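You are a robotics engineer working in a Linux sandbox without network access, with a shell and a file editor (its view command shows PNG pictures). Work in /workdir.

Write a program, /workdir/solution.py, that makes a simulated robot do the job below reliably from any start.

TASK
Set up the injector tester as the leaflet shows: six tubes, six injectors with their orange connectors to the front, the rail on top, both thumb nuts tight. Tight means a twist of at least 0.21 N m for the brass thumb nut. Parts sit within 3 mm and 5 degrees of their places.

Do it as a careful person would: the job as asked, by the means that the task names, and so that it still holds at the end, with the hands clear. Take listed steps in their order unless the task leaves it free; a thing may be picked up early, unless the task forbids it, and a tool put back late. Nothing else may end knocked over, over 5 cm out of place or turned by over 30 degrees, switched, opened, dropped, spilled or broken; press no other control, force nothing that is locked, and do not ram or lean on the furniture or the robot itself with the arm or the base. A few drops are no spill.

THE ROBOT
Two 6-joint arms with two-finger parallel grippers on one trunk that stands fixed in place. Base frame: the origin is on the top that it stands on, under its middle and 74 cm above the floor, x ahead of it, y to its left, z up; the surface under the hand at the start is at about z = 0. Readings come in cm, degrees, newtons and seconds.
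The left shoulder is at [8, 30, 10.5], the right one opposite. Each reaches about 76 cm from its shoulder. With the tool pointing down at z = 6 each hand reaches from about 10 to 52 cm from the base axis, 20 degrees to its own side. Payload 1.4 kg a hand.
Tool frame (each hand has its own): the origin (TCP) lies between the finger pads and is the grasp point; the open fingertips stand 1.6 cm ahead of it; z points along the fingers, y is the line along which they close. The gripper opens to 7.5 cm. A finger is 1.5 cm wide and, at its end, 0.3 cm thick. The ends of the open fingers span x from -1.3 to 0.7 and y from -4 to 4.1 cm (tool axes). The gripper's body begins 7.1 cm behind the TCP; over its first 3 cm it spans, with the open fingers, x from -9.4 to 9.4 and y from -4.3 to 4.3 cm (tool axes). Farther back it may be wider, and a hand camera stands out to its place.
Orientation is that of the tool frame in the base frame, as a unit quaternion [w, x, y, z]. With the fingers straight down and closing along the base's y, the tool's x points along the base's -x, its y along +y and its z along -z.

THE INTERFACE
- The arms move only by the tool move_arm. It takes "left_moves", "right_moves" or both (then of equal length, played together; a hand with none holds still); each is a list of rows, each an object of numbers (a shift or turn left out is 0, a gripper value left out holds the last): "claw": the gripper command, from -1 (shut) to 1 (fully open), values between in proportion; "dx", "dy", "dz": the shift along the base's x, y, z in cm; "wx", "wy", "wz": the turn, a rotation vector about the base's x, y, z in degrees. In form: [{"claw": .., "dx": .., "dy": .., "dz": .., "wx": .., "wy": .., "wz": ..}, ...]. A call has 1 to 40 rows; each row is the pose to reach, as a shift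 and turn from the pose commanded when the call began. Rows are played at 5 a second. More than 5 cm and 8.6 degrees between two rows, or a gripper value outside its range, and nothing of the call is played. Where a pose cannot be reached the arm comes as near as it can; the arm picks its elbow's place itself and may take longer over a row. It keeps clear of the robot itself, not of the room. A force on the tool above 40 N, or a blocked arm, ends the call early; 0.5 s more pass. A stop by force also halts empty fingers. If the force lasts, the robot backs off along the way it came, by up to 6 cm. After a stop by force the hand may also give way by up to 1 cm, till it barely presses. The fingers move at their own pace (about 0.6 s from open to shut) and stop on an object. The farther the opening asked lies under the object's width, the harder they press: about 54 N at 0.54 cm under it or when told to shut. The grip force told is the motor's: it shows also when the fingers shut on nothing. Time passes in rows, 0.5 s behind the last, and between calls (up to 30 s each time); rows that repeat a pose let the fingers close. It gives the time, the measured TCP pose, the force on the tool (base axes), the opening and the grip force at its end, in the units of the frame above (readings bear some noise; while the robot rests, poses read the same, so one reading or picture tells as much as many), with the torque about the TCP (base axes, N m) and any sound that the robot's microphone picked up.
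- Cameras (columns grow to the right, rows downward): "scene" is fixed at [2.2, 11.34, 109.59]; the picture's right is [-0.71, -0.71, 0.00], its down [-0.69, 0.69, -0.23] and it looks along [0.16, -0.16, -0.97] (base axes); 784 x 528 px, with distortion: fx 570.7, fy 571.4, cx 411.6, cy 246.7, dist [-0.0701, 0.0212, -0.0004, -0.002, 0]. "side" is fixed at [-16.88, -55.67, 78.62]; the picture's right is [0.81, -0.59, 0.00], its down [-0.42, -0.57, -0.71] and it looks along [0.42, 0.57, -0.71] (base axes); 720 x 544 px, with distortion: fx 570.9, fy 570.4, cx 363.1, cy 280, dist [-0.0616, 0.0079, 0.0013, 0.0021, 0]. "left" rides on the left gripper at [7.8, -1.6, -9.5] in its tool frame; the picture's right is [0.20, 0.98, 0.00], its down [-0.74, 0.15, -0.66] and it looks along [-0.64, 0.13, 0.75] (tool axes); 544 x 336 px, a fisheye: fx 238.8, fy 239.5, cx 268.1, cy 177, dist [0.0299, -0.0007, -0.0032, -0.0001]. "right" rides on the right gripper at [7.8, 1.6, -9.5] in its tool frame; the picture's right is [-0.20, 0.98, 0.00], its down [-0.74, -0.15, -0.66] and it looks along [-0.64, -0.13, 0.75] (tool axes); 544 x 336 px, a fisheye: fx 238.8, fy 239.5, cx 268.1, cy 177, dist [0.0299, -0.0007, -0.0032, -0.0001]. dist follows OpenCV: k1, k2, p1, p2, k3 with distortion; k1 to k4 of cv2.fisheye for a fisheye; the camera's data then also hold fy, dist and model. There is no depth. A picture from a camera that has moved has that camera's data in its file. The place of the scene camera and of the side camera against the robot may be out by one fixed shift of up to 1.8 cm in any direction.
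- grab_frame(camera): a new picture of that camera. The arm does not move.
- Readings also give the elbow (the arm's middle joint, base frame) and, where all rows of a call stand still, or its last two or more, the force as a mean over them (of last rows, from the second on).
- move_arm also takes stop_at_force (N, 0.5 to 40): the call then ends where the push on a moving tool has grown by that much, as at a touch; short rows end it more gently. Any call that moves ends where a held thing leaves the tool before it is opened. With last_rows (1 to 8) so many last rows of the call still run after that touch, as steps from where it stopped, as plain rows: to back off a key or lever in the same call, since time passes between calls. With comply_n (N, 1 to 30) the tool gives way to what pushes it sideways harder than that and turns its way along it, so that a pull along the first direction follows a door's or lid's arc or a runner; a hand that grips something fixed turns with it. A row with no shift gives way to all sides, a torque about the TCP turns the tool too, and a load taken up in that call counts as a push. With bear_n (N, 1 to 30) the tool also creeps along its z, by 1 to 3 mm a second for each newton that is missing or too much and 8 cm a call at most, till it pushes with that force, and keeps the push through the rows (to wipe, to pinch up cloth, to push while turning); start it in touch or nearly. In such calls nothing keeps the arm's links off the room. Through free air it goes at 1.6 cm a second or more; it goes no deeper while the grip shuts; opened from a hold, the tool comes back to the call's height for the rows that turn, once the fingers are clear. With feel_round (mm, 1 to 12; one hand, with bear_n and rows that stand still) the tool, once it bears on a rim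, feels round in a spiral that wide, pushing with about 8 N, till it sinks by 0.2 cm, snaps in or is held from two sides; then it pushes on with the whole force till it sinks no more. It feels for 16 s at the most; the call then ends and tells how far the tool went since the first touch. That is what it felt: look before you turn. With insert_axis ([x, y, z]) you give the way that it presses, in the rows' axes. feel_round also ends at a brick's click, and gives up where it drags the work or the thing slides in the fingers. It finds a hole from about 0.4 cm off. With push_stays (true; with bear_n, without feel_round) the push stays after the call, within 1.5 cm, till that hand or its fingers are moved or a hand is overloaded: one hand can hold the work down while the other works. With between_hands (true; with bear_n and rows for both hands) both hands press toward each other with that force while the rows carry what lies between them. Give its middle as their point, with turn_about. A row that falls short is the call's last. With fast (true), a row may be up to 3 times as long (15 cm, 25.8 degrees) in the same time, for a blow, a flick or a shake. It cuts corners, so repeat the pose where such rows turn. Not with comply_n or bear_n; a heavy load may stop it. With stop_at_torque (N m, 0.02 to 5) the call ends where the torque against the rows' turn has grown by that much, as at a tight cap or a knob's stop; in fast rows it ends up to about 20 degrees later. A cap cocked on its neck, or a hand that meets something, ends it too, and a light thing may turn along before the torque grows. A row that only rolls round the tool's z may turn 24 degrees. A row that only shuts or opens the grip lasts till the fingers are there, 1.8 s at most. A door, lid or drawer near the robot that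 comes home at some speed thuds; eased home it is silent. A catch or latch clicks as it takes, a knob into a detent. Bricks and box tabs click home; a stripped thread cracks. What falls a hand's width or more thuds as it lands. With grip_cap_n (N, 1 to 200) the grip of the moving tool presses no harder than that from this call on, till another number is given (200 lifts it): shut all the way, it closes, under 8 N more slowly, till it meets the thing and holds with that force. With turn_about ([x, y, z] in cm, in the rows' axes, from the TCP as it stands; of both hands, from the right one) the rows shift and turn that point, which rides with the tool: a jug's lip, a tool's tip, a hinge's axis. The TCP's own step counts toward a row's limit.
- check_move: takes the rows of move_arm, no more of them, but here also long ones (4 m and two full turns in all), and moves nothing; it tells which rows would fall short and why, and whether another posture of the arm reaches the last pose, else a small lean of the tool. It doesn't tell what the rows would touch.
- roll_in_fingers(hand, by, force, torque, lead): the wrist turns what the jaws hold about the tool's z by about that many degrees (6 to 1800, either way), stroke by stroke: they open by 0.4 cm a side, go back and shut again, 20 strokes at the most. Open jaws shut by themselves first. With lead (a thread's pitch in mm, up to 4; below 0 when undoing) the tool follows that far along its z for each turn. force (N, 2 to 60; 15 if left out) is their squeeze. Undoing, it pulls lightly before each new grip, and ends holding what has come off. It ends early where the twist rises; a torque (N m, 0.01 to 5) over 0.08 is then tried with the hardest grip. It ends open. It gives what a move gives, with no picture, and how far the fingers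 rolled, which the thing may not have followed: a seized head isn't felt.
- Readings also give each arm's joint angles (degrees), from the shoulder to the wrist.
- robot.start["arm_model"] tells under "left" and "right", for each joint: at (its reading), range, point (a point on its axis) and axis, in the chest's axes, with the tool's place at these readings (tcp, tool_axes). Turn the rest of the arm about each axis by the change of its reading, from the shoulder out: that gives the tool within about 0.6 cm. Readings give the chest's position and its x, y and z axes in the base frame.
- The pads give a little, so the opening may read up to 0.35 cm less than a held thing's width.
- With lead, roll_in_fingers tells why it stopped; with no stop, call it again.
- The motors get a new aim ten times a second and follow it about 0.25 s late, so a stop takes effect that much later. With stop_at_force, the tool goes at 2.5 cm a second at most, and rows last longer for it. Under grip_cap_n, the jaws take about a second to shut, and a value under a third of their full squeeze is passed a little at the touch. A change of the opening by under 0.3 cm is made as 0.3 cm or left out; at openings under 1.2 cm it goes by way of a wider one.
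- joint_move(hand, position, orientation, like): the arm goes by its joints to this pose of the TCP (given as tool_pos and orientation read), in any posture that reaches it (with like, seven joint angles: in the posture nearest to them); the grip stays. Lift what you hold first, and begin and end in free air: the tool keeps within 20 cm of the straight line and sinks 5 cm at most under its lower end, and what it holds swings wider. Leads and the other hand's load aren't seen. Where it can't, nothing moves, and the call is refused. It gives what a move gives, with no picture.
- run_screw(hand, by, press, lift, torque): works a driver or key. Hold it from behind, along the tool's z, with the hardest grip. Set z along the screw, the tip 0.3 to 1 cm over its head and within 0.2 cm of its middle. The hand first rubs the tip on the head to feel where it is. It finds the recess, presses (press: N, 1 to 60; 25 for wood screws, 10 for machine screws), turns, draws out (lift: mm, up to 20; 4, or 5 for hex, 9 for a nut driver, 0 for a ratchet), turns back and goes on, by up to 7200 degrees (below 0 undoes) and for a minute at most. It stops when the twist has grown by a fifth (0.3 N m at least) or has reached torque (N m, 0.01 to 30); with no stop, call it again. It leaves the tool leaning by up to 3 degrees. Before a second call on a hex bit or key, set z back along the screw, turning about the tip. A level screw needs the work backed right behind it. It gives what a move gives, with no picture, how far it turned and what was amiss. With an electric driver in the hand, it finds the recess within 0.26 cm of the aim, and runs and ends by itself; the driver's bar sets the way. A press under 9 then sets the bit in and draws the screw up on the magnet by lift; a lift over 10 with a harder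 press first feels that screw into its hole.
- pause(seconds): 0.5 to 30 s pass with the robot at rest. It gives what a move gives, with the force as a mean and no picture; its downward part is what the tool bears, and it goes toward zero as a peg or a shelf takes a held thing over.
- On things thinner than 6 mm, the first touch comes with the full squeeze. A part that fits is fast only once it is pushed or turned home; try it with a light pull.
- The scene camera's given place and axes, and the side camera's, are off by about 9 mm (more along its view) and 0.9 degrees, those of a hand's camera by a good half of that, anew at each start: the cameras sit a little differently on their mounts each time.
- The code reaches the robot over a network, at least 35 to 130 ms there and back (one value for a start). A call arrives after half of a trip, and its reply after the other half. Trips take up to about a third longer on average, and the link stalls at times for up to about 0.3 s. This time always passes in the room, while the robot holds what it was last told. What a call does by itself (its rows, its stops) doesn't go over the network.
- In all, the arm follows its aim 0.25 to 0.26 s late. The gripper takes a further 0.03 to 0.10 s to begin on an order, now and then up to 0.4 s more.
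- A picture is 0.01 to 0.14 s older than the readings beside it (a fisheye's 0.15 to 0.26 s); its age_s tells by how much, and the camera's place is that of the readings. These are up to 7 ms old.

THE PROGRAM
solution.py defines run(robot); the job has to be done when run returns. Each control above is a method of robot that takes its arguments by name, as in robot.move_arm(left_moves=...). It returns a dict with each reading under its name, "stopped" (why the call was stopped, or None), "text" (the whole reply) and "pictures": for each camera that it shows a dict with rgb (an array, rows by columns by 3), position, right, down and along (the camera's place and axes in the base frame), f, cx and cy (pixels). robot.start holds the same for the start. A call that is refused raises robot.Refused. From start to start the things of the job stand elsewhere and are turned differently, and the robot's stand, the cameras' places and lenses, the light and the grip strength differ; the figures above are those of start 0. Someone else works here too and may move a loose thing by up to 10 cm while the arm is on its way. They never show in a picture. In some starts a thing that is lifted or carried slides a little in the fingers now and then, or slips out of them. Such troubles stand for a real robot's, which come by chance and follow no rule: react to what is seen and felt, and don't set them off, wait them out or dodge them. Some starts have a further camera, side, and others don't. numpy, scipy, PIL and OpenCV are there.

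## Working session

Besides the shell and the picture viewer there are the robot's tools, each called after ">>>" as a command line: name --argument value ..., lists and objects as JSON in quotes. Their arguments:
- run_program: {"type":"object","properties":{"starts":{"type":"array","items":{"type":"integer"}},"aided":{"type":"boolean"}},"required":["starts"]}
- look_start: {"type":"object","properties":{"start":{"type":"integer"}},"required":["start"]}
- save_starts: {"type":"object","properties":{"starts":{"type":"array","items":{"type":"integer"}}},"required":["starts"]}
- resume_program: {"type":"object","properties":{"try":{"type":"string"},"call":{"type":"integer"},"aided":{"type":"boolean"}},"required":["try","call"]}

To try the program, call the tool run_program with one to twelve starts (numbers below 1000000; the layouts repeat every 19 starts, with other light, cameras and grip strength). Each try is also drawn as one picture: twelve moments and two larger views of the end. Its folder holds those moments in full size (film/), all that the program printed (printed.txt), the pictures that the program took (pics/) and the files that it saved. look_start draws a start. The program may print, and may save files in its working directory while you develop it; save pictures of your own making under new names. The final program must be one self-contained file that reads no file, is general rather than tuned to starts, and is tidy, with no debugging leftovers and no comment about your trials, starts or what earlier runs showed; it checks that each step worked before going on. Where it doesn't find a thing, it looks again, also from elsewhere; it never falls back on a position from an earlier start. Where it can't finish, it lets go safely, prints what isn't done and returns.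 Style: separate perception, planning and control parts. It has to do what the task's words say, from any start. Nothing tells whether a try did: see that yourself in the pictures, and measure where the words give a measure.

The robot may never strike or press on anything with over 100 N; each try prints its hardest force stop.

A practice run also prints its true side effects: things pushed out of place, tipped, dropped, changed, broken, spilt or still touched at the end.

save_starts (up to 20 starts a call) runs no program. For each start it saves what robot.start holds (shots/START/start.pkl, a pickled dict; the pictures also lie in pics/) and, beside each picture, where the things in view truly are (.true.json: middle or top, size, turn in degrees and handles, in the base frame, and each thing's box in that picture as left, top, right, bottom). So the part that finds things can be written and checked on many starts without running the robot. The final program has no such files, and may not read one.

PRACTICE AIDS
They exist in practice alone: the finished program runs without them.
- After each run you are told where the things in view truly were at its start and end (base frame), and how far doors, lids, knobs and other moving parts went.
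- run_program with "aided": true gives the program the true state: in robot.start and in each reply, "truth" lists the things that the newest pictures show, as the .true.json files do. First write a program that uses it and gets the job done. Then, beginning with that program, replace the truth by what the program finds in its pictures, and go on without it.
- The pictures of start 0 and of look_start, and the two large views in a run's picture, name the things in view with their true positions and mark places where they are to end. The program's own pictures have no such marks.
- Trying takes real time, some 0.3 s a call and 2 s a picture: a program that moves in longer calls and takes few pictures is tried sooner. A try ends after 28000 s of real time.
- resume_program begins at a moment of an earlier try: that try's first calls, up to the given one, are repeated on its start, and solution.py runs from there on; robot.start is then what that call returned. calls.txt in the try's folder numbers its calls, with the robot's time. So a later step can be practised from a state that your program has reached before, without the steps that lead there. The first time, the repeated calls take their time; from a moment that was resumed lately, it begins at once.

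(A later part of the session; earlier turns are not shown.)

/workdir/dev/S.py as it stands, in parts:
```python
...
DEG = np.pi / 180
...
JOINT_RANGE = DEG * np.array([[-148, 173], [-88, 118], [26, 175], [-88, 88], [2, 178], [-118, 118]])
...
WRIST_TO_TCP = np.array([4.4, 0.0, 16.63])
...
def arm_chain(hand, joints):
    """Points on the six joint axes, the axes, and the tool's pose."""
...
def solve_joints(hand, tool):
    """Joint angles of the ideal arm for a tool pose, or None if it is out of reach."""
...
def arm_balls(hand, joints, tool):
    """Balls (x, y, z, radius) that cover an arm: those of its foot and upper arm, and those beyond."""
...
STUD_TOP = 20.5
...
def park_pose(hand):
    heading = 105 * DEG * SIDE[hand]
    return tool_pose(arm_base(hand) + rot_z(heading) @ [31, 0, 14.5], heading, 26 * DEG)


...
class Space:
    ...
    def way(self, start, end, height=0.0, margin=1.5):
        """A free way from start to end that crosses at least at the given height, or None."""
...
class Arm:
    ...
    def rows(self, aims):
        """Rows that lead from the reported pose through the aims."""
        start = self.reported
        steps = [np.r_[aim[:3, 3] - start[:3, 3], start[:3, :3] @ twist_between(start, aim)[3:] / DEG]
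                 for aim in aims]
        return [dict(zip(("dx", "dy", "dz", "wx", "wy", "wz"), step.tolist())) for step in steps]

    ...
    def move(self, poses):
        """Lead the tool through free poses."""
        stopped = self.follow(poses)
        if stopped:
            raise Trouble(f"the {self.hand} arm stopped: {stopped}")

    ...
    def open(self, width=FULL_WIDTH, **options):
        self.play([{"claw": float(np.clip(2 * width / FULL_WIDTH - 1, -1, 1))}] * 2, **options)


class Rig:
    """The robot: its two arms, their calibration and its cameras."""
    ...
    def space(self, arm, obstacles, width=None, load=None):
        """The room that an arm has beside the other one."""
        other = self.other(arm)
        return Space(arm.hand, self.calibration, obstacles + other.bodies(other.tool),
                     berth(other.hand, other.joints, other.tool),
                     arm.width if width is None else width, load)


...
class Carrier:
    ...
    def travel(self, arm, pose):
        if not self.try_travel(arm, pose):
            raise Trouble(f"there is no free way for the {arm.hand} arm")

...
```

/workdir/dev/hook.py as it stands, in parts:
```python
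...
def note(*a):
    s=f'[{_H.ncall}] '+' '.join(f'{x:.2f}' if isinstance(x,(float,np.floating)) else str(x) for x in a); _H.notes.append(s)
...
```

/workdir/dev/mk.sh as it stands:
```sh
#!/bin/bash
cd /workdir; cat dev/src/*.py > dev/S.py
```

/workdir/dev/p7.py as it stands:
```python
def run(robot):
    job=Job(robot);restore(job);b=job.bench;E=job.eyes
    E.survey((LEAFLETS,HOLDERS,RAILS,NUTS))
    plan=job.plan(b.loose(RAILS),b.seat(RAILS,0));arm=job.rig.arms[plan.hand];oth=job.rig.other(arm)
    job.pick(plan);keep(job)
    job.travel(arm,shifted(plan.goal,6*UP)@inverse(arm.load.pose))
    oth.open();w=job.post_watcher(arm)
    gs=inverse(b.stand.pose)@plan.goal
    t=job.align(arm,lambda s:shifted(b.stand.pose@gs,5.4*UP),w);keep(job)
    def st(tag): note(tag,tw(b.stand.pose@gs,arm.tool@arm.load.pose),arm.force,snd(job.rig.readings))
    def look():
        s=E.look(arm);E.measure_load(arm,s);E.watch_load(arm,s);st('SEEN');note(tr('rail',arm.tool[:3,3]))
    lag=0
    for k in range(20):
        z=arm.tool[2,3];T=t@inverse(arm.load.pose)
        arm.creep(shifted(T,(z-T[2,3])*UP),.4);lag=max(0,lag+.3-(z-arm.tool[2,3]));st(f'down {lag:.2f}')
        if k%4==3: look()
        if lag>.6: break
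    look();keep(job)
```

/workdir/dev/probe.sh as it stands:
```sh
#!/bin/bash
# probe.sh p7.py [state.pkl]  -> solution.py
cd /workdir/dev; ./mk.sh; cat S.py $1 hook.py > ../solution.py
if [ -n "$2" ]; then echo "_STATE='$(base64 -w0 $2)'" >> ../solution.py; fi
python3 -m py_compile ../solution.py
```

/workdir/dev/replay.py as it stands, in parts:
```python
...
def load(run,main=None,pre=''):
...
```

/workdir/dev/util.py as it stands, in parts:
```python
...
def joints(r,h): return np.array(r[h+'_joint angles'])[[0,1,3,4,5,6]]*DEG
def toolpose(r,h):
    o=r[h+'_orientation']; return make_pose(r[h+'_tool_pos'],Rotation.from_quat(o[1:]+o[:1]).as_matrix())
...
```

```bash
cd /workdir
for s in 0 5 10 11; do echo == $s; grep -h TROUBLE runs/016_start$s/notes.txt | grep -v -E "no grasp|not where" | head -2 | cut -c1-520; done
cd dev; python3 -c "
from util import *
for s,cs in ((0,[276]),(11,[392,401]),(5,[110,111,112,113,114]),(10,[472,473,474,475,476])):
  L=pickle.load(open(f'../runs/016_start{s}/log.pkl','rb'))
  for c in cs:
    n,kw,r,_=L[c]
    if n!='move_arm': print(s,c,n);continue
    h=list(kw)[0][:-6];rows=kw[h+'_moves'];print(s,c,r['time_s'],h,len(rows),r[h+'_tool_pos'],r[h+'_joint angles'],r[h+'_gripper_width'],arm_chain(h,joints(r,h))[0][4].round(1))
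"; grep -E "^\[(10[0-9]|11[0-9]|12[0-2])\]" ../runs/016_start5/notes.txt | cut -c1-330
```

```text
== 0
[276] TROUBLE the right arm stopped: the arm fell short ["right hand out of reach, approached as far as the arm can: row 3 (row 3: the arm would meet the robot's body; short by 1.1 cm and 3.0 degrees)"]
== 5
[114] TROUBLE the left arm stopped: stopped in row 4 (left hand): the held thing left the tool; the commanded pose is now the measured one []
== 10
[476] TROUBLE the left arm stopped: stopped in row 8 (left hand): the held thing left the tool; the commanded pose is now the measured one ['heard: thud']
== 11
[392] TROUBLE the right arm stopped: the arm fell short ["right hand out of reach, approached as far as the arm can: row 4 (row 4: the arm would meet the robot's body; short by 0.2 cm and 5.0 degrees)"]
[401] TROUBLE the right arm stopped: the arm fell short ["right hand out of reach, approached as far as the arm can: row 1 (row 1: the arm would meet the robot's body; short by 0.6 cm and 0.0 degrees)"]
0 276 558.4 right 36 [23.07, -37.49, 8.04] [-66.9, -16.5, 0.0, 142.0, 69.3, 27.3, -96.8] 1.8 [ 12.3 -44.8  19.3]
11 392 826.8 right 6 [17.91, -33.37, 9.35] [-18.6, -36.7, 0.0, 135.6, 70.0, 79.9, -32.4] 3.85 [ 18.1 -34.1  26.5]
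11 401 858.5 right 4 [18.23, -33.32, 8.58] [-13.8, -30.8, 0.0, 134.9, 69.2, 84.1, -27.6] 3.85 [ 20.1 -33.5  25.7]
5 110 grab_frame
5 111 292.4 left 2 [23.07, 13.33, 9.6] [41.2, -14.0, 0.0, 122.7, 61.0, 71.5, -72.5] 2.87 [22.6 15.5 26.7]
5 112 293.7 left 3 [23.14, 13.31, 11.53] [41.2, -14.1, 0.0, 118.3, 65.4, 71.5, -72.5] 2.87 [22.6 15.4 28.6]
5 113 grab_frame
5 114 295.7 left 32 [23.16, 13.37, 16.9] [41.2, -17.7, 0.0, 109.5, 72.9, 71.8, -72.5] 0.0 [21.5 16.4 33.7]
10 472 917.1 left 2 [56.85, 19.87, 1.59] [9.0, 48.3, 0.0, 61.3, 51.4, 72.2, -46.0] 4.79 [54.6 22.3 18.5]
10 473 918.3 left 2 [56.95, 19.89, 1.58] [9.0, 48.7, 0.0, 60.7, 51.7, 72.4, -46.0] 2.75 [54.7 22.3 18.4]
10 474 919.5 left 3 [56.87, 19.97, 4.14] [8.9, 48.1, 0.0, 55.9, 57.1, 72.4, -46.0] 2.75 [54.7 22.4 21. ]
10 475 grab_frame
10 476 922.7 left 30 [57.12, 19.94, 15.42] [8.8, 35.6, 0.0, 55.2, 57.5, 72.1, -45.9] 0.0 [51.3 23.  31.3]
[100]   down [-0.05 -0.01 -0.02 -0.07 -0.12  0.2 ] [ 1.9 -3.6  5.8] 
[101]   down [-0.03 -0.01 -0.06 -0.11 -0.19  0.02] [ 0.6 -2.7  5.7] 
[102] look left 186 0.86 [-0.03  0.06 -0.08 -0.06  0.1   0.  ]
[102] load 0.86 118 [ 0.   -0.    0.    0.03 -0.07 -0.02] or 0.88 [ 0.   -0.    0.01  0.03 -0.19 -0.02]
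[102] lowered 0 [-0.04  0.02  0.02 -0.07 -0.2   0.07] ([31.5, -16.5, 7.0], 162.0, 0, [2.0, 12.0])
[105] look left 272 0.70 [ 0.   -0.07  0.03 -0.07  0.05  0.11]
[105] check tube 5 0.83 153  [ 0.01  0.01  0.   -0.01  0.06  0.  ] ([31.5, -16.5, 7.0], 162.0, 0, [2.0, 12.0])
[105] == PLAN tube 1 left 3.26 [22.88 14.84 -0.01] [-0.11 -0.29 -0.95] [ 0.11 -0.29 -0.95]
[108] look left 465 0.85 [ 0.06 -0.03  0.04  0.02  0.16 -0.  ]
[108] pick tube 0.84 255 [-0.04 -0.01 -0.03 -0.03 -0.02 -0.  ]
[110] look left 325 0.79 [ 0.07  0.    0.06  0.09  0.11 -0.04]
[110] pick tube 0.80 266 [-0.03 -0.01  0.03 -0.   -0.01  0.  ]
[111] gripped 2.87 [-2.4  1.7  0.3] 60.0
[113] look left 506 0.84 [ 0.08  0.03  0.03 -0.03  0.17 -0.04]
[113] load 0.85 249 [-0.01 -0.01 -0.02  0.16 -0.04 -0.05] or 0.84 [-0.01 -0.01 -0.02  0.16 -0.08 -0.05]
[114] TROUBLE the left arm stopped: stopped in row 4 (left hand): the held thing left the tool; the commanded pose is now the measured one []
[117] survey [('thu', 39, -30, 0), ('thu', 51, 26, 0), ('inj', 30, -40, 0), ('inj', 25, -44, 0), ('inj', 27, -36, 0), ('inj', 22, -40, 0), ('tub', 11, 12, 0), ('tub', 12, 13, 90), ('tub', 26, 22, 0), ('tub', 35, 26, 0), ('tub', 42, 21, 0), ('rai', 45, 1, 0), ('hol', 24, -38, 0), ('lea', 53, 2, 1), ('inj', 24, -32, 0), ('inj', 19
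[117] == PLAN tube 1 left 3.26 [10.84 12.23 -0.01] [-0.24 -0.2  -0.95] [ 0.11 -0.29 -0.95]
[122] look left 411 0.83 [ 0.08 -0.02  0.11  0.69  0.18 -0.1 ]
[122] pick tube 0.26 206 [ 0.06 -0.56  0.01  0.02 -0.    0.01]
[122] TROUBLE the tube is not where it was []
```

```bash
cd /workdir; grep -E "^\[(22[3-9]|23[0-2])\]" runs/016_start1/notes.txt | cut -c1-200;  grep -B3 -E "TROUBLE" runs/016_start7/notes.txt | cut -c1-200; grep -h SLID runs/016*/notes.txt | wc -l;  grep SLID runs/016*/notes.txt | cut -c10-170
```

```text
[224] look left 586 0.75 [-0.03 -0.01  0.05 -0.1   0.14  0.14]
[224] check tube 3 0.92 103  [ 0.    0.01 -0.01 -0.1   0.01 -0.  ] ([31.5, 2.7, 7.0], -106.0, 0, [2.0, 12.0])
[224] == PLAN injector 0 right 8.58 [ 35.39 -34.34   0.56] [ 0.71  0.21 -0.67] [ 0.73  0.13 -0.67]
[230] look right 100 0.55 [-0.13 -0.01 -0.03 -0.2  -0.1   0.25]
[230] pick injector 1.00 68 [-0.1  -0.02 -0.01  0.01  0.01  0.22]
[232] pick injector 0.00 0 [0. 0. 0. 0. 0. 0.]
[232] TROUBLE the injector is not where it was []
[274] == PLAN injector 5 left 8.69 [ 29.28 -29.84   0.62] [ 0.61 -0.53 -0.59] [ 0.8  -0.14 -0.59]
[278] pick injector 0.96 24 [ 0.05 -0.11 -0.02 -0.    0.01  0.21]
[280] pick injector 0.00 0 [0. 0. 0. 0. 0. 0.]
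[280] TROUBLE the injector is not where it was []
--
[284] == PLAN injector 5 left 8.81 [ 29.26 -29.83   0.62] [ 0.6  -0.54 -0.59] [ 0.8  -0.14 -0.59]
[289] pick injector 0.95 42 [ 0.01 -0.05 -0.08 -0.    0.02  0.23]
[291] pick injector 0.00 0 [0. 0. 0. 0. 0. 0.]
[291] TROUBLE the injector is not where it was []
--
[324] == PLAN injector 1 right 6.94 [ 29.27 -29.82   0.61] [ 0.55 -0.21 -0.81] [ 0.58  0.1  -0.81]
[331] pick injector 0.92 101 [-0.22 -0.25  0.07 -0.13 -0.02  0.27]
[333] pick injector 0.49 59 [-0.03 -0.07 -0.04 -0.05  0.01 -0.06]
[333] TROUBLE the injector is not where it was []
--
[596] nut 0.46 18.69 ([31.5, 20.2, 19.6], -159.0, 0, [18.7, 20.6]) ([31.5, 5.0, 18.0], -90.0, 0, [16.0, 20.1])
[597] == PLAN thumb nut 1 right 4.69 [ 42.18 -24.49  -0.05] [ 0.09 -0.4  -0.91] [ 0.35  0.2  -0.91]
[603] pick thumb nut 0.00 68 [ 0. -0.  0.  0.  0.  0.]
[603] TROUBLE the thumb nut is not where it was []
10
start11/notes.txt:[242] load 0.65 160 [ 0.11 -0.05 -0.12 -2.04  0.76 -2.42] SLID 0.80 [ 0.25 -0.05 -0.29 -5.12 -0.3  -5.93]
start11/notes.txt:[272] load 0.46 164 [ 0.07  0.   -0.03  0.02  0.1   0.21] SLID 0.51 [ 0.26  0.   -0.32 -0.11 -2.32  0.18]
start11/notes.txt:[276] load 0.63 165 [ 0.01 -0.01 -0.01  0.17  0.04  0.35] SLID 0.77 [ 0.03  0.04 -0.02 10.13  0.17  8.23]
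start11/notes.txt:[303] load 0.70 152 [ 0.1  -0.04  0.01 -1.66  0.33 -2.91] SLID 0.75 [ 0.12 -0.04 -0.03 -2.56  0.34 -4.45]
start3/notes.txt:[227] load 0.69 88 [-0.14  0.03 -0.21  2.59 -0.02  1.92] SLID 0.80 [-0.11  0.02 -0.28  2.93  0.97  2.16]
start4/notes.txt:[347] load 0.71 146 [ 0.01 -0.   -0.04 -0.01  0.49  0.12] SLID 0.75 [ 0.03  0.   -0.07 -0.02  0.87  0.15]
start6/notes.txt:[242] load 0.74 82 [ 0.    0.03 -0.12  2.9   0.08  2.21] SLID 0.90 [ 0.17  0.02 -0.28  4.    0.68  2.95]
start7/notes.txt:[309] load 0.72 155 [-0.14  0.02 -0.19  1.78 -0.22  1.46] SLID 0.79 [-0.12  0.01 -0.26  2.17  0.26  1.81]
start7/notes.txt:[429] load 0.53 159 [ 0.29  0.02  0.22  0.08 -0.38  0.51] SLID 0.72 [ 0.28  0.01  0.51  0.28 -2.27  0.81]
start7/notes.txt:[489] load 0.49 148 [ 0.04 -0.    0.04 -0.36  0.54 -0.66] SLID 0.70 [-0.14  0.01  0.24 -1.93  2.23 -2.27]
```

```bash
cd /workdir/dev; python3 -c "
from util import *
L=pickle.load(open('../runs/016_start7/log.pkl','rb'));last=None
for c,(n,kw,r,_) in enumerate(L):
    if r.get('truth'):
        t=[t['centre'] for t in r['truth'] if 'nut' in t['name'] and t['centre'][1]<0]
        if t and t!=last: print(lc if last else '',c,n,r.get('time_s'),t,r.get('right_tool_pos'));last=t
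        if t: lc=c
L=pickle.load(open('../runs/016_start5/log.pkl','rb'));last=None
for c,(n,kw,r,_) in enumerate(L):
    if r.get('truth') and c>112:
        t=[(t['centre'],t['yaw'],t['tilt']) for t in r['truth'] if 'tube' in t['name'] and t['centre'][2]<4]
        if t and t!=last: print(c,n,r.get('time_s'),t);last=t
for s,c in ((0,276),(11,392),(11,401)):
    r=pickle.load(open(f'../runs/016_start{s}/log.pkl','rb'))[c][2];h='right';j=joints(r,h);t=arm_chain(h,j)[2];near,far=arm_balls(h,j,t)
    g=cdist(far[:,:3],near[:,:3])-far[:,3:]-near[:,3];i,k=np.unravel_index(g.argmin(),g.shape);print(g.min(),i,k,far[i],near[k])
"; grep -E "^\[(26[3-9]|27[0-9]|29[0-3])\]" ../runs/016_start11/notes.txt | cut -c1-170;  grep -h -E "check inj" ../runs/016_start{2,9,11}/notes.txt | cut -c1-130; grep -E "stroke|twists|TROUBLE" ../runs/016_start{2,9}/notes.txt | cut -c30-190
```

```text
 0 start 0.0 [[42.4, -24.8, 1.0]] [39.89, -29.66, 13.09]
600 601 move_arm 1278.9 [[40.8, -18.5, 1.0]] [42.25, -24.1, 4.21]
114 move_arm 295.7 [([21.5, 6.7, 1.5], -10.0, 90)]
115 move_arm 303.7 [([10.8, 8.7, 1.5], -11.0, 90)]
1.9790458243606253 0 10 [  8.439 -35.719  31.142   4.   ] [  4.578 -26.667  29.485   4.   ]
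0.11125428080878308 15 6 [  6.999 -34.866  17.505   2.3  ] [  4.157 -29.38   15.792   4.   ]
-0.15745028443416675 15 6 [  8.169 -34.428  17.84    2.3  ] [  4.66  -29.671  16.169   4.   ]
[266] look right 833 0.68 [-0.01 -0.02  0.03 -0.21 -0.1   0.08]
[266] pick injector 0.61 113 [-0.74 -0.17 -0.35  0.04 -0.11 -1.5 ]
[269] look right 213 0.65 [-0.01  0.02 -0.01 -0.01 -0.04 -0.02]
[269] pick injector 0.60 114 [-0.01 -0.02 -0.    0.03  0.   -3.66]
[270] gripped 1.78 [-1.8  4.   0.7] 57.4
[272] look right 559 0.60 [ 0.01 -0.01  0.01 -0.05  0.01 -0.03]
[272] load 0.46 164 [ 0.07  0.   -0.03  0.02  0.1   0.21] SLID 0.51 [ 0.26  0.   -0.32 -0.11 -2.32  0.18]
[276] look right 696 0.83 [-0.08 -0.05  0.03 -0.03 -0.11  0.22]
[276] load 0.63 165 [ 0.01 -0.01 -0.01  0.17  0.04  0.35] SLID 0.77 [ 0.03  0.04 -0.02 10.13  0.17  8.23]
[276] align [ -0.05  -0.08   0.49   0.06   0.2  -13.12] ([30.8, -16.4, 16.7], -103.0, 1, [13.2, 20.1])
[290] look right 1035 0.74 [-0.17  0.02 -0.12 -0.42 -0.38  0.04]
[290] load 0.80 114 [-0.   -0.    0.   -0.1   0.05  0.  ] or 0.77 [ 0.02 -0.   -0.01 -0.01  0.43  0.08]
[290] lowered 0 [ 0.06 -0.02  0.05 -0.   -0.42  0.22] ([30.8, -16.5, 13.8], -90.0, 1, [10.4, 17.3])
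[293] look right 1464 0.74 [ 0.05  0.02  0.06  0.02 -0.02 -0.09]
[293] check injector 5 0.80 118  [ 0.    0.    0.04 -0.05  0.3  -4.66] ([30.7, -16.4, 13.8], -96.0, 0, [10.4, 17.2])
[293] NOT SEATED
[293] == PLAN injector 1 right 4.89 [ 18.93 -38.     0.99] [ 0.38  0.33 -0.87] [ 0.49  0.09 -0.87]
[271] check injector 0 0.90 116  [ 0.02  0.    0.02 -0.19  0.21 -1.75] ([30.8, 6.5, 13.8], -90.0, 0, [10.4, 17.2])
[300] check injector 5 0.92 121  [-0.01  0.01  0.04 -0.07  0.25 -3.11] ([30.7, -16.5, 13.8], -93.0, 0, [10.4, 17.2])
[328] check injector 1 0.91 116  [ 0.02  0.    0.02 -0.04  0.21  0.29] ([30.8, 1.9, 13.8], -90.0, 0, [10.4, 17.2])
[358] check injector 4 0.89 119  [ 0.02  0.02  0.04 -0.06  0.24  0.8 ] ([30.8, -11.9, 13.8], -90.0, 0, [10.4, 17.2])
[389] check injector 2 0.91 118  [0.01 0.01 0.02 0.08 0.07 0.63] ([30.8, -2.7, 13.8], -90.0, 0, [10.4, 17.2])
[415] check injector 3 0.91 116  [-0.    0.05  0.01 -0.32 -0.   -0.91] ([30.7, -7.2, 13.8], -91.0, 0, [10.4, 17.2])
[252] check injector 0 0.84 127  [-0.01 -0.02  0.02  0.05  0.02  1.9 ] ([30.7, 36.5, 13.8], -89.0, 0, [10.4, 17.2])
[280] check injector 5 0.83 117  [-0.    0.    0.03 -0.02  0.08  1.54] ([30.7, 13.5, 13.8], -89.0, 0, [10.4, 17.2])
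[306] check injector 1 0.97 115  [ 0.02  0.02  0.02 -0.15  0.19  0.44] ([30.7, 31.9, 13.8], -89.0, 0, [10.4, 17.2])
[334] check injector 4 0.81 117  [ 0.01  0.01  0.02 -0.19  0.13 -0.29] ([30.8, 18.1, 13.8], -90.0, 0, [10.4, 17.2])
[365] check injector 2 0.93 117  [0.02 0.   0.03 0.13 0.21 0.49] ([30.8, 27.3, 13.8], -90.0, 0, [10.4, 17.2])
[391] check injector 3 0.88 120  [0.   0.01 0.01 0.09 0.05 0.07] ([30.7, 22.7, 13.8], -90.0, 0, [10.4, 17.2])
[261] check injector 0 0.88 129  [0.02 0.   0.02 0.09 0.14 0.13] ([30.8, 6.5, 13.8], -90.0, 0, [10.4, 17.2])
[293] check injector 5 0.80 118  [ 0.    0.    0.04 -0.05  0.3  -4.66] ([30.7, -16.4, 13.8], -96.0, 0, [10.4, 17.2])
[322] check injector 1 0.82 117  [ 0.03  0.01  0.01 -0.07  0.42 -1.07] ([30.7, 1.9, 13.8], -91.0, 0, [10.4, 17.2])
[353] check injector 4 0.81 118  [ 0.01 -0.01 -0.01  0.08  0.12  0.02] ([30.7, -11.9, 13.8], -90.0, 0, [10.4, 17.2])
[384] check injector 2 0.87 116  [ 0.02 -0.01 -0.   -0.02  0.29 -2.05] ([30.8, -2.7, 13.8], -92.0, 0, [10.4, 17.2])
[491] stroke 0 left 36.00 [ 24. -96.]
[599] stroke 1 right 36.00 [ 80. -40.]
[676] stroke 1 right 36.00 [ 80. -40.]
[690] twists nan [ 0. nan nan] ([31.5, -20.2, 19.6], 101.0, 0, [18.6, 20.5])
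[695] twists nan [ 0. nan nan] ([31.5, -20.2, 19.6], 75.0, 0, [18.6, 20.5])
[702] twists nan [ 0. nan nan] ([31.5, -20.2, 19.5], 51.0, 0, [18.6, 20.5])
[708] twists nan [ 0. nan nan] ([31.5, -20.2, 19.5], 27.0, 0, [18.6, 20.5])
[713] twists nan [ 0. nan nan] ([31.5, -20.2, 19.5], 10.0, 0, [18.6, 20.5])
[718] twists nan [ 0. nan nan] ([31.5, -20.2, 19.5], -3.0, 0, [18.6, 20.5])
[723] twists nan [ 0. nan nan] ([31.5, -20.2, 19.5], -8.0, 0, [18.6, 20.5])
[729] twists nan [ 0. nan nan] ([31.5, -20.2, 19.5], -9.0, 0, [18.6, 20.5])
[735] twists nan [ 0. nan nan] ([31.5, -20.2, 19.5], -9.0, 0, [18.6, 20.5])
[741] twists nan [ 0. nan nan] ([31.5, -20.2, 19.5], -10.0, 0, [18.6, 20.5])
[748] twists nan [ 0. nan nan] ([31.5, -20.2, 19.5], -10.0, 0, [18.6, 20.5])
[754] twists nan [ 0. nan nan] ([31.5, -20.2, 19.5], -11.0, 0, [18.6, 20.5])
[754] TROUBLE the nut does not get tight []
[757] stroke 1 right 36.00 [ 80. -40.]
[773] twists 0.04 [0.   0.05 0.56 0.45] ([31.5, -20.2, 19.5], -11.0, 0, [18.6, 20.5])
[775] TROUBLE the nut is not on its stud []
[778] stroke 1 right 36.00 [ 80. -40.]
[794] twists 0.01 [0.   0.13 0.34 0.49] ([31.5, -20.2, 19.5], -11.0, 0, [18.6, 20.5])
[797] stroke 0 left 36.00 [ 24. -96.]
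[818] twists 0.02 [0.   0.25 0.35 0.34 0.31 0.41 0.45] ([31.5, 10.2, 19.6], 66.0, 0, [18.6, 20.5])
[821] stroke 1 right 36.00 [ 80. -40.]
[839] twists 0.03 [0.   0.1  0.49 0.44] ([31.5, -20.2, 19.5], -12.0, 0, [18.6, 20.5])
[465] stroke 0 left 30.00 [ 84. -40.]
[588] stroke 1 left 30.00 [  24. -100.]
[668] stroke 1 left 30.00 [  24. -100.]
[697] twists 0.03 [0.   0.54 0.52] ([31.5, 9.8, 19.5], 34.0, 0, [18.6, 20.5])
[700] stroke 0 left 30.00 [ 84. -40.]
[723] twists 0.03 [0.   0.03 0.09 0.15 0.11 0.13 0.05 0.08 0.14 0.11 0.14 0.18] ([31.5, 40.2, 19.6], 72.0, 0, [18.6, 20.5])
[738] twists 0.03 [0.   0.04 0.14 0.08 0.19 0.18 0.12 0.07 0.13 0.14 0.19 0.19] ([31.5, 40.2, 19.6], -52.0, 0, [18.6, 20.5])
[744] twists 0.03 [0.   0.19 0.48 0.59] ([31.5, 40.2, 19.5], -70.0, 0, [18.6, 20.5])
```

```bash
cd /workdir/dev; cat > nutlog.py <<'E'
from util import *
import sys
for run in sys.argv[1:]:
  L=pickle.load(open(f'../runs/{run}/log.pkl','rb'));tot={};last={};out={}
  for c,(n,kw,r,_) in enumerate(L):
    for t in r.get('truth') or []:
        if 'nut' in t['name'] and 19<t['centre'][2]<20.35:
            k=round(t['centre'][1]/10);d=(last.get(k,t['yaw'])-t['yaw']+90)%360-90;last[k]=t['yaw'];tot[k]=tot.get(k,0)+d
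            if n=='move_arm' and tot[k]>1800:
                h=list(kw)[0][:-6]
                if r[h+'_gripper_width']<2.9 and abs(r[h+'_tool_pos'][1]-t['centre'][1])<4 and 'dx' in kw[h+'_moves'][0]:
                    line=toolpose(r,h)[:3,:3]@WRIST_TO_TCP;out.setdefault(k,[]).append(f"{c}:{tot[k]:.0f}/{np.array(r[h+'_wrist_torque'])@line/line[2]:.2f}");g=r[h+'_grasp_force']
  for k in out: print(run,k,g,' '.join(out[k][-22:]))
E
python3 nutlog.py 015_start12 016_start2 016_start9
```

```text
015_start12 2 52.1 557:1921/0.03 562:2041/0.13 567:2163/0.11 730:2166/0.48 731:2166/0.26 732:2166/0.46 733:2167/0.52
015_start12 -1 52.1 689:1914/0.01 690:1927/-0.01 691:1938/0.04 692:1950/0.06 693:1962/0.03 694:1973/0.00 695:1986/-0.03 696:1997/-0.00 697:2009/0.03 698:2021/0.13 699:2025/0.09 703:2037/0.04 704:2049/-0.00 705:2061/-0.06 706:2072/0.03 707:2085/-0.01 708:2096/0.06 709:2109/0.05 710:2119/0.34 711:2122/0.40 752:2130/0.52 753:2134/0.50
016_start2 1 56.8 563:1914/-0.00 567:2034/0.06 812:2043/0.27 813:2055/0.37 814:2059/0.36 815:2063/0.33 816:2067/0.43 817:2071/0.47
016_start2 -2 56.8 717:2140/0.38 721:2140/0.41 722:2145/0.49 727:2145/0.28 728:2146/0.49 733:2146/0.12 734:2146/0.47 739:2146/0.17 740:2147/0.52 746:2147/0.09 747:2147/0.52 752:2147/0.10 753:2148/0.52 770:2148/0.09 771:2148/0.60 772:2148/0.49 791:2148/0.14 792:2148/0.35 793:2148/0.50 836:2148/0.13 837:2149/0.52 838:2149/0.47
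016_start9 4 57.2 715:1956/0.14 716:1968/0.15 717:1980/0.08 718:1993/0.10 719:2004/0.17 720:2017/0.14 721:2029/0.17 722:2032/0.21 727:2044/0.06 728:2055/0.16 729:2068/0.11 730:2080/0.21 731:2092/0.20 732:2104/0.15 733:2116/0.10 734:2128/0.16 735:2140/0.17 736:2152/0.22 737:2156/0.22 741:2166/0.22 742:2175/0.51 743:2175/0.61
016_start9 1 57.2 675:1909/0.01 681:2028/0.08 686:2121/-0.12 695:2127/0.57 696:2127/0.55
```

```bash
cd /workdir/dev; cat p9.py | head -60; python3 - <<'E'
from util import *
for run,k0,c0,c1 in (('014_start10',-2,0,999),('016_start2',-2,600,725)):
  L=pickle.load(open(f'../runs/{run}/log.pkl','rb'));tot=0;last=None
  for c,(n,kw,r,_) in enumerate(L):
    T=r.get('truth') or []
    for t in T:
        if 'nut' in t['name'] and 19<t['centre'][2]<20.35 and round(t['centre'][1]/10)==k0:
            tot+=((t['yaw'] if last is None else last)-t['yaw']+90)%360-90;last=t['yaw']
            if n=='move_arm' and tot>1990 and c<c1:
                h=list(kw)[0][:-6];rl=[(x['centre'][2],x['foot_top_z'],x['size'][2]) for x in T if 'rail' in x['name']]
                if 'dx' in kw[h+'_moves'][0] and r[h+'_gripper_width']<2.9:
                    line=toolpose(r,h)[:3,:3]@WRIST_TO_TCP;print(c,tot,round(np.array(r[h+'_wrist_torque'])@line/line[2],2),r[h+'_grasp_force'],t['centre'][2],t['foot_top_z'],rl)
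E
```

```text
g=Grip(1.39,0.75,2.78,(30,),3.0,2.0)
def run(robot):
    job=Job(robot);restore(job);b=job.bench;E=job.eyes;arm=job.rig.arms['right'];oth=job.rig.other(arm)
    arm.play([{'dz':.4}]*2);job.park(oth);h=.7
    def at(hd,h): return shifted(b.seat(NUTS,1),h*UP)@g.tool(hd*DEG,30*DEG)
    def st(tag): note(tag,round(yaw_of(arm.tool@inverse(g.tool(0,30*DEG)))/DEG,1),arm.force,arm.reading('wrist_torque'),arm.width,arm.reading('grasp_force'),[s for s in snd(job.rig.readings) if 'so far' not in s])
    def look():
        s=E.look(arm);P=shifted(b.seat(NUTS,1),h*UP);m=E.locate(s,Body(NUT,P),spread(np.array([.02,.02,.15]),.1));note('nut',m.quality,m.pose[2,3],tr(' nut',arm.tool[:3,3]));return m.pose[2,3]-18.6
    arm.follow([at(a,h-.15) for a in np.linspace(68,-30,17)[1:]]);st('first');arm.load=None
    for k in range(30):
        arm.open(4.2);arm.follow([at(a,h) for a in np.linspace(-30,72,17)[1:]]);arm.creep(at(72,h));h=look();keep(job)
        arm.open(0,grip_cap_n=8)
        s=arm.follow([at(a,h) for a in np.linspace(72,-30,17)[1:]],stop_at_torque=.1);st(f'stroke{k}')
        if s: note(s);break
    for cap in (8,12,16,22,30,40,200):
        arm.open(4.2);arm.follow([at(a,h) for a in np.linspace(yaw_of(arm.tool@inverse(g.tool(0,30*DEG)))/DEG,50,12)[1:]]);arm.creep(at(50,h));look();st('free')
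        arm.open(0,grip_cap_n=cap);st(f'cap{cap}')
        for i in range(5):
            P=b.seat(NUTS,1);arm.follow([P@make_pose(rotation=rot_z(-j*2*DEG))@inverse(P)@arm.tool for j in range(1,5)]);st('   t')
    arm.open(4.2);look();arm.move_to(shifted(arm.tool,2*UP))
125 2084.0 0.09 7.0 19.5 [18.6, 20.5] [(18.0, [16.0, 20.1], 4.1)]
131 2184.0 0.11 11.3 19.5 [18.6, 20.5] [(18.3, [15.9, 20.6], 4.1)]
137 2283.0 0.12 8.8 19.5 [18.5, 20.4] [(18.4, [15.8, 21.0], 4.1)]
143 2336.0 0.01 8.6 19.5 [18.5, 20.4] [(18.5, [15.8, 21.3], 4.1)]
149 2337.0 0.06 5.3 19.5 [18.5, 20.4] [(18.5, [15.8, 21.3], 4.1)]
150 2339.0 0.17 6.3 19.5 [18.5, 20.4] [(18.5, [15.8, 21.3], 4.1)]
151 2340.0 0.11 8.6 19.5 [18.5, 20.4] [(18.5, [15.8, 21.3], 4.1)]
152 2341.0 0.14 8.3 19.5 [18.5, 20.4] [(18.5, [15.8, 21.3], 4.1)]
153 2341.0 0.08 5.9 19.5 [18.5, 20.4] [(18.5, [15.8, 21.3], 4.1)]
159 2341.0 0.01 13.5 19.5 [18.5, 20.4] [(18.5, [15.8, 21.3], 4.1)]
160 2344.0 0.13 12.9 19.5 [18.5, 20.4] [(18.5, [15.8, 21.3], 4.1)]
161 2350.0 0.18 12.6 19.5 [18.5, 20.4] [(18.5, [15.8, 21.3], 4.1)]
162 2357.0 0.2 12.4 19.4 [18.5, 20.4] [(18.6, [15.8, 21.3], 4.1)]
163 2364.0 0.21 13.1 19.4 [18.5, 20.4] [(18.6, [15.8, 21.3], 4.1)]
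169 2365.0 0.14 13.0 19.4 [18.5, 20.4] [(18.6, [15.8, 21.3], 4.1)]
170 2370.0 0.22 13.4 19.4 [18.5, 20.4] [(18.6, [15.8, 21.3], 4.1)]
171 2372.0 0.18 14.6 19.4 [18.5, 20.4] [(18.6, [15.8, 21.3], 4.1)]
172 2373.0 0.18 15.1 19.4 [18.5, 20.4] [(18.6, [15.8, 21.3], 4.1)]
173 2373.0 0.1 13.4 19.4 [18.5, 20.4] [(18.6, [15.8, 21.3], 4.1)]
179 2374.0 0.11 18.4 19.4 [18.5, 20.4] [(18.6, [15.8, 21.4], 4.1)]
180 2375.0 0.12 20.3 19.4 [18.5, 20.4] [(18.6, [15.8, 21.4], 4.1)]
181 2380.0 0.27 20.2 19.4 [18.5, 20.4] [(18.6, [15.8, 21.4], 4.1)]
182 2385.0 0.27 20.6 19.4 [18.5, 20.4] [(18.6, [15.8, 21.4], 4.1)]
183 2388.0 0.27 22.2 19.4 [18.5, 20.4] [(18.6, [15.8, 21.4], 4.1)]
189 2393.0 0.31 31.4 19.4 [18.5, 20.4] [(18.6, [15.8, 21.4], 4.1)]
190 2398.0 0.3 31.4 19.4 [18.5, 20.4] [(18.6, [15.8, 21.4], 4.1)]
191 2401.0 0.3 32.5 19.4 [18.5, 20.4] [(18.6, [15.8, 21.4], 4.1)]
192 2402.0 0.17 33.5 19.4 [18.5, 20.4] [(18.6, [15.8, 21.4], 4.1)]
193 2402.0 0.13 30.7 19.4 [18.5, 20.4] [(18.6, [15.8, 21.5], 4.1)]
199 2403.0 0.12 34.3 19.4 [18.5, 20.4] [(18.6, [15.8, 21.5], 4.1)]
200 2405.0 0.27 33.3 19.4 [18.5, 20.4] [(18.6, [15.8, 21.5], 4.1)]
201 2412.0 0.29 33.5 19.4 [18.5, 20.4] [(18.6, [15.8, 21.5], 4.1)]
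202 2419.0 0.31 33.6 19.4 [18.5, 20.4] [(18.6, [15.8, 21.5], 4.1)]
203 2424.0 0.39 33.4 19.4 [18.5, 20.4] [(18.6, [15.8, 21.5], 4.1)]
209 2427.0 0.24 52.1 19.4 [18.5, 20.4] [(18.6, [15.8, 21.5], 4.1)]
210 2433.0 0.25 52.2 19.4 [18.5, 20.4] [(18.6, [15.8, 21.5], 4.1)]
211 2438.0 0.42 53.2 19.4 [18.5, 20.4] [(18.6, [15.7, 21.5], 4.1)]
212 2444.0 0.53 53.1 19.4 [18.5, 20.4] [(18.6, [15.7, 21.6], 4.1)]
213 2448.0 0.48 52.7 19.4 [18.5, 20.4] [(18.7, [15.7, 21.6], 4.1)]
683 2012.0 0.21 56.9 19.6 [18.6, 20.5] [(18.0, [16.0, 20.1], 4.1)]
688 2023.0 0.12 57.3 19.6 [18.6, 20.5] [(18.0, [16.0, 20.1], 4.1)]
689 2036.0 0.04 56.6 19.6 [18.6, 20.5] [(18.0, [16.0, 20.1], 4.1)]
693 2049.0 0.1 57.2 19.6 [18.6, 20.5] [(18.0, [16.0, 20.1], 4.1)]
694 2062.0 0.12 56.8 19.6 [18.6, 20.5] [(18.0, [16.0, 20.1], 4.1)]
700 2075.0 0.05 57.0 19.5 [18.6, 20.5] [(18.0, [16.0, 20.1], 4.1)]
701 2086.0 0.07 57.1 19.5 [18.6, 20.5] [(18.0, [16.0, 20.1], 4.1)]
706 2099.0 0.05 57.2 19.5 [18.6, 20.5] [(18.0, [16.0, 20.1], 4.1)]
707 2110.0 0.13 57.1 19.5 [18.6, 20.5] [(18.0, [16.0, 20.1], 4.1)]
711 2117.0 0.11 57.1 19.5 [18.6, 20.5] [(18.1, [16.0, 20.1], 4.1)]
712 2127.0 0.31 57.6 19.5 [18.6, 20.5] [(18.1, [16.0, 20.1], 4.1)]
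716 2136.0 0.4 57.0 19.5 [18.6, 20.5] [(18.1, [16.0, 20.1], 4.1)]
717 2140.0 0.38 56.6 19.5 [18.6, 20.5] [(18.1, [16.0, 20.1], 4.1)]
721 2140.0 0.41 57.2 19.5 [18.6, 20.5] [(18.1, [16.0, 20.1], 4.1)]
722 2145.0 0.49 56.9 19.5 [18.6, 20.5] [(18.1, [16.0, 20.1], 4.1)]
```

```bash
cd /workdir/dev
cat > p10.py <<'E'
def run(robot):
    rig=Rig(robot);rnd=np.random.default_rng(1);out=[]
    for arm in rig.arms.values():
        if arm.hand=='left': arm.move(rig.space(arm,[]).way(arm.tool,park_pose(arm.hand),STUD_TOP+3))
    arm=rig.arms['right'];j0=arm.joints
    while len(out)<700:
        j=rnd.uniform(*(JOINT_RANGE+[3*DEG,-3*DEG]).T);j[0]=rnd.uniform(-80,100)*DEG;t=arm_chain('right',j)[2]
        if not(1<t[2,3]<30 and t[2,2]<-.42): continue
        back=solve_joints('right',t)
        if back is None or not np.allclose(back,j,atol=.01): continue
        if len(out)<500:
            if np.linalg.norm(t[:2,3]-[6,-30])>22 or j[0]>50*DEG: continue
        elif j[0]<62*DEG: continue
        js=np.linspace(j0,j,41)[1:]
        try: r=robot.check_move(right_moves=arm.rows([arm_chain('right',q)[2] for q in js]))
        except robot.Refused as e: note(e);continue
        out.append((js,{k:v for k,v in r.items() if k!='pictures'}))
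    _pk.dump((out,rig.arms['left'].joints),open('chk.pkl','wb'))
E
./probe.sh p10.py
```

```text
(no output)
```

>>> run_program --starts '[0]' --aided true

```text
start 0: the program ran to its end; ended at 56 s after 702 calls; force stops 0; side effects: none; picture: runs/017_start0/film.png
truly, at the start (base frame, cm): measuring tube middle [25.7, 26.5, 5.0], turned 5.0 degrees; fuel injector middle [19.3, -30.2, 4.0], turned -70.0 degrees; measuring tube middle [18.5, 27.0, 5.0], turned -117.0 degrees; fuel injector middle [21.0, -34.9, 4.0], turned -70.0 degrees; measuring tube middle [22.3, 40.7, 5.0], turned -124.0 degrees; fuel injector middle [22.7, -39.6, 4.0], turned -70.0 degrees; measuring tube middle [32.1, 26.5, 5.0], turned -86.0 degrees; fuel injector middle [25.5, -28.0, 4.0], turned -70.0 degrees; measuring tube middle [33.2, 33.7, 5.0], turned 93.0 degrees; fuel injector middle [27.1, -32.7, 4.0], turned -70.0 degrees; measuring tube middle [40.5, 34.3, 5.0], turned -102.0 degrees; fuel injector middle [28.8, -37.4, 4.0], turned -70.0 degrees; red fuel rail middle [46.9, 0.4, 2.1], turned -108.0 degrees; brass thumb nut middle [46.9, 28.0, 1.0], turned 69.0 degrees; brass thumb nut middle [49.8, -22.9, 1.0], turned -113.0 degrees; injector holder middle [24.6, -33.7, 1.1], turned -70.0 degrees
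truly, at the end (base frame, cm): measuring tube middle [25.7, 26.5, 5.0], turned 5.0 degrees; fuel injector middle [19.3, -30.2, 4.0], turned -70.0 degrees; measuring tube middle [18.5, 27.0, 5.0], turned -117.0 degrees; fuel injector middle [21.0, -34.9, 4.0], turned -70.0 degrees; measuring tube middle [22.3, 40.7, 5.0], turned -124.0 degrees; fuel injector middle [22.7, -39.6, 4.0], turned -70.0 degrees; measuring tube middle [32.1, 26.5, 5.0], turned -86.0 degrees; fuel injector middle [25.5, -28.0, 4.0], turned -70.0 degrees; measuring tube middle [33.2, 33.7, 5.0], turned 93.0 degrees; fuel injector middle [27.1, -32.7, 4.0], turned -70.0 degrees; measuring tube middle [40.5, 34.3, 5.0], turned -102.0 degrees; fuel injector middle [28.8, -37.4, 4.0], turned -70.0 degrees; red fuel rail middle [46.9, 0.4, 2.1], turned -108.0 degrees; brass thumb nut middle [46.9, 28.0, 1.0], turned 69.0 degrees; brass thumb nut middle [49.8, -22.9, 1.0], turned -113.0 degrees; injector holder middle [24.6, -33.7, 1.1], turned -70.0 degrees
 [702] calls 702 real 99.03 in calls 92.55
```

```bash
cd /workdir/dev; python3 - <<'E'
from util import *
import re,collections
out,lj=pickle.load(open('../runs/017_start0/chk.pkl','rb'))
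c=collections.Counter();ex={}
for js,r in out:
    k=re.sub(r'[-\d., ]+',' ',r['text'])[:110];c[k]+=1;ex[k]=r
for k,v in c.most_common(7): print(v,str(ex[k])[:600])
E
```

```text
397 {'stopped': None, 'text': 'every row is in reach', 'every row is in reach': '', 'truth': [{'name': 'measuring tube', 'centre': [25.7, 26.5, 5.0], 'size': [3.0, 3.0, 10.0], 'yaw': 5.0, 'tilt': 0, 'foot_top_z': [0.0, 10.0]}, {'name': 'fuel injector', 'centre': [19.3, -30.2, 4.0], 'size': [1.9, 3.4, 6.8], 'yaw': -70.0, 'tilt': 0, 'foot_top_z': [0.6, 7.4]}, {'name': 'measuring tube', 'centre': [18.5, 27.0, 5.0], 'size': [3.0, 3.0, 10.0], 'yaw': -117.0, 'tilt': 0, 'foot_top_z': [0.0, 10.0]}, {'name': 'fuel injector', 'centre': [21.0, -34.9, 4.0], 'size': [1.9, 3.4, 6.8], 'yaw': -70.0, 'tilt': 0, 'f
278 {'stopped': None, 'text': "right hand would fall short: row 32, 33, 34, 35, 36, 37, 38, 39, 40 (row 32: the arm would meet the robot's body; short by 0.5 cm and 6.0 degrees; no clear posture reaches the last pose from here)", 'right hand would fall short': "row 32, 33, 34, 35, 36, 37, 38, 39, 40 (row 32: the arm would meet the robot's body; short by 0.5 cm and 6.0 degrees; no clear posture reaches the last pose from here)", 'truth': [{'name': 'measuring tube', 'centre': [25.7, 26.5, 5.0], 'size': [3.0, 3.0, 10.0], 'yaw': 5.0, 'tilt': 0, 'foot_top_z': [0.0, 10.0]}, {'name': 'fuel injector', 'ce
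9 {'stopped': None, 'text': "right hand would fall short: row 37, 38, 39, 40 (row 37: the arm would meet the robot's body; short by 0.9 cm and 2.0 degrees; another posture of the arm reaches the last pose)", 'right hand would fall short': "row 37, 38, 39, 40 (row 37: the arm would meet the robot's body; short by 0.9 cm and 2.0 degrees; another posture of the arm reaches the last pose)", 'truth': [{'name': 'measuring tube', 'centre': [25.7, 26.5, 5.0], 'size': [3.0, 3.0, 10.0], 'yaw': 5.0, 'tilt': 0, 'foot_top_z': [0.0, 10.0]}, {'name': 'fuel injector', 'centre': [19.3, -30.2, 4.0], 'size': [1.9,
7 {'stopped': None, 'text': 'right hand would fall short: row 33, 34, 35, 36, 37, 38, 39, 40 (row 33: the arm would meet the other arm; short by 2.0 cm and 2.0 degrees; no clear posture reaches the last pose from here)', 'right hand would fall short': 'row 33, 34, 35, 36, 37, 38, 39, 40 (row 33: the arm would meet the other arm; short by 2.0 cm and 2.0 degrees; no clear posture reaches the last pose from here)', 'truth': [{'name': 'measuring tube', 'centre': [25.7, 26.5, 5.0], 'size': [3.0, 3.0, 10.0], 'yaw': 5.0, 'tilt': 0, 'foot_top_z': [0.0, 10.0]}, {'name': 'fuel injector', 'centre': [19.3, 
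5 {'stopped': None, 'text': 'right hand would fall short: row 36, 37, 38, 39, 40 (row 36: joint 4, 6 at its end (1 is at the shoulder); short by 0.7 cm and 150.0 degrees; another posture of the arm reaches the last pose)', 'right hand would fall short': 'row 36, 37, 38, 39, 40 (row 36: joint 4, 6 at its end (1 is at the shoulder); short by 0.7 cm and 150.0 degrees; another posture of the arm reaches the last pose)', 'truth': [{'name': 'measuring tube', 'centre': [25.7, 26.5, 5.0], 'size': [3.0, 3.0, 10.0], 'yaw': 5.0, 'tilt': 0, 'foot_top_z': [0.0, 10.0]}, {'name': 'fuel injector', 'centre': [19
2 {'stopped': None, 'text': "right hand would fall short: row 39 (row 39: the arm can't take that pose from this posture; short by 1.6 cm and 272.0 degrees; another posture of the arm reaches the last pose)", 'right hand would fall short': "row 39 (row 39: the arm can't take that pose from this posture; short by 1.6 cm and 272.0 degrees; another posture of the arm reaches the last pose)", 'truth': [{'name': 'measuring tube', 'centre': [25.7, 26.5, 5.0], 'size': [3.0, 3.0, 10.0], 'yaw': 5.0, 'tilt': 0, 'foot_top_z': [0.0, 10.0]}, {'name': 'fuel injector', 'centre': [19.3, -30.2, 4.0], 'size': [1.
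1 {'stopped': None, 'text': 'right hand would fall short: row 37, 38, 39, 40 (row 37: joint 6 at its end (1 is at the shoulder); short by 0.8 cm and 135.0 degrees; no clear posture reaches the last pose from here; it does with the tool turned by [14.0, 5.0, -1.0] degrees about the base axes)', 'right hand would fall short': 'row 37, 38, 39, 40 (row 37: joint 6 at its end (1 is at the shoulder); short by 0.8 cm and 135.0 degrees; no clear posture reaches the last pose from here; it does with the tool turned by [14.0, 5.0, -1.0] degrees about the base axes)', 'truth': [{'name': 'measuring tube', '
```

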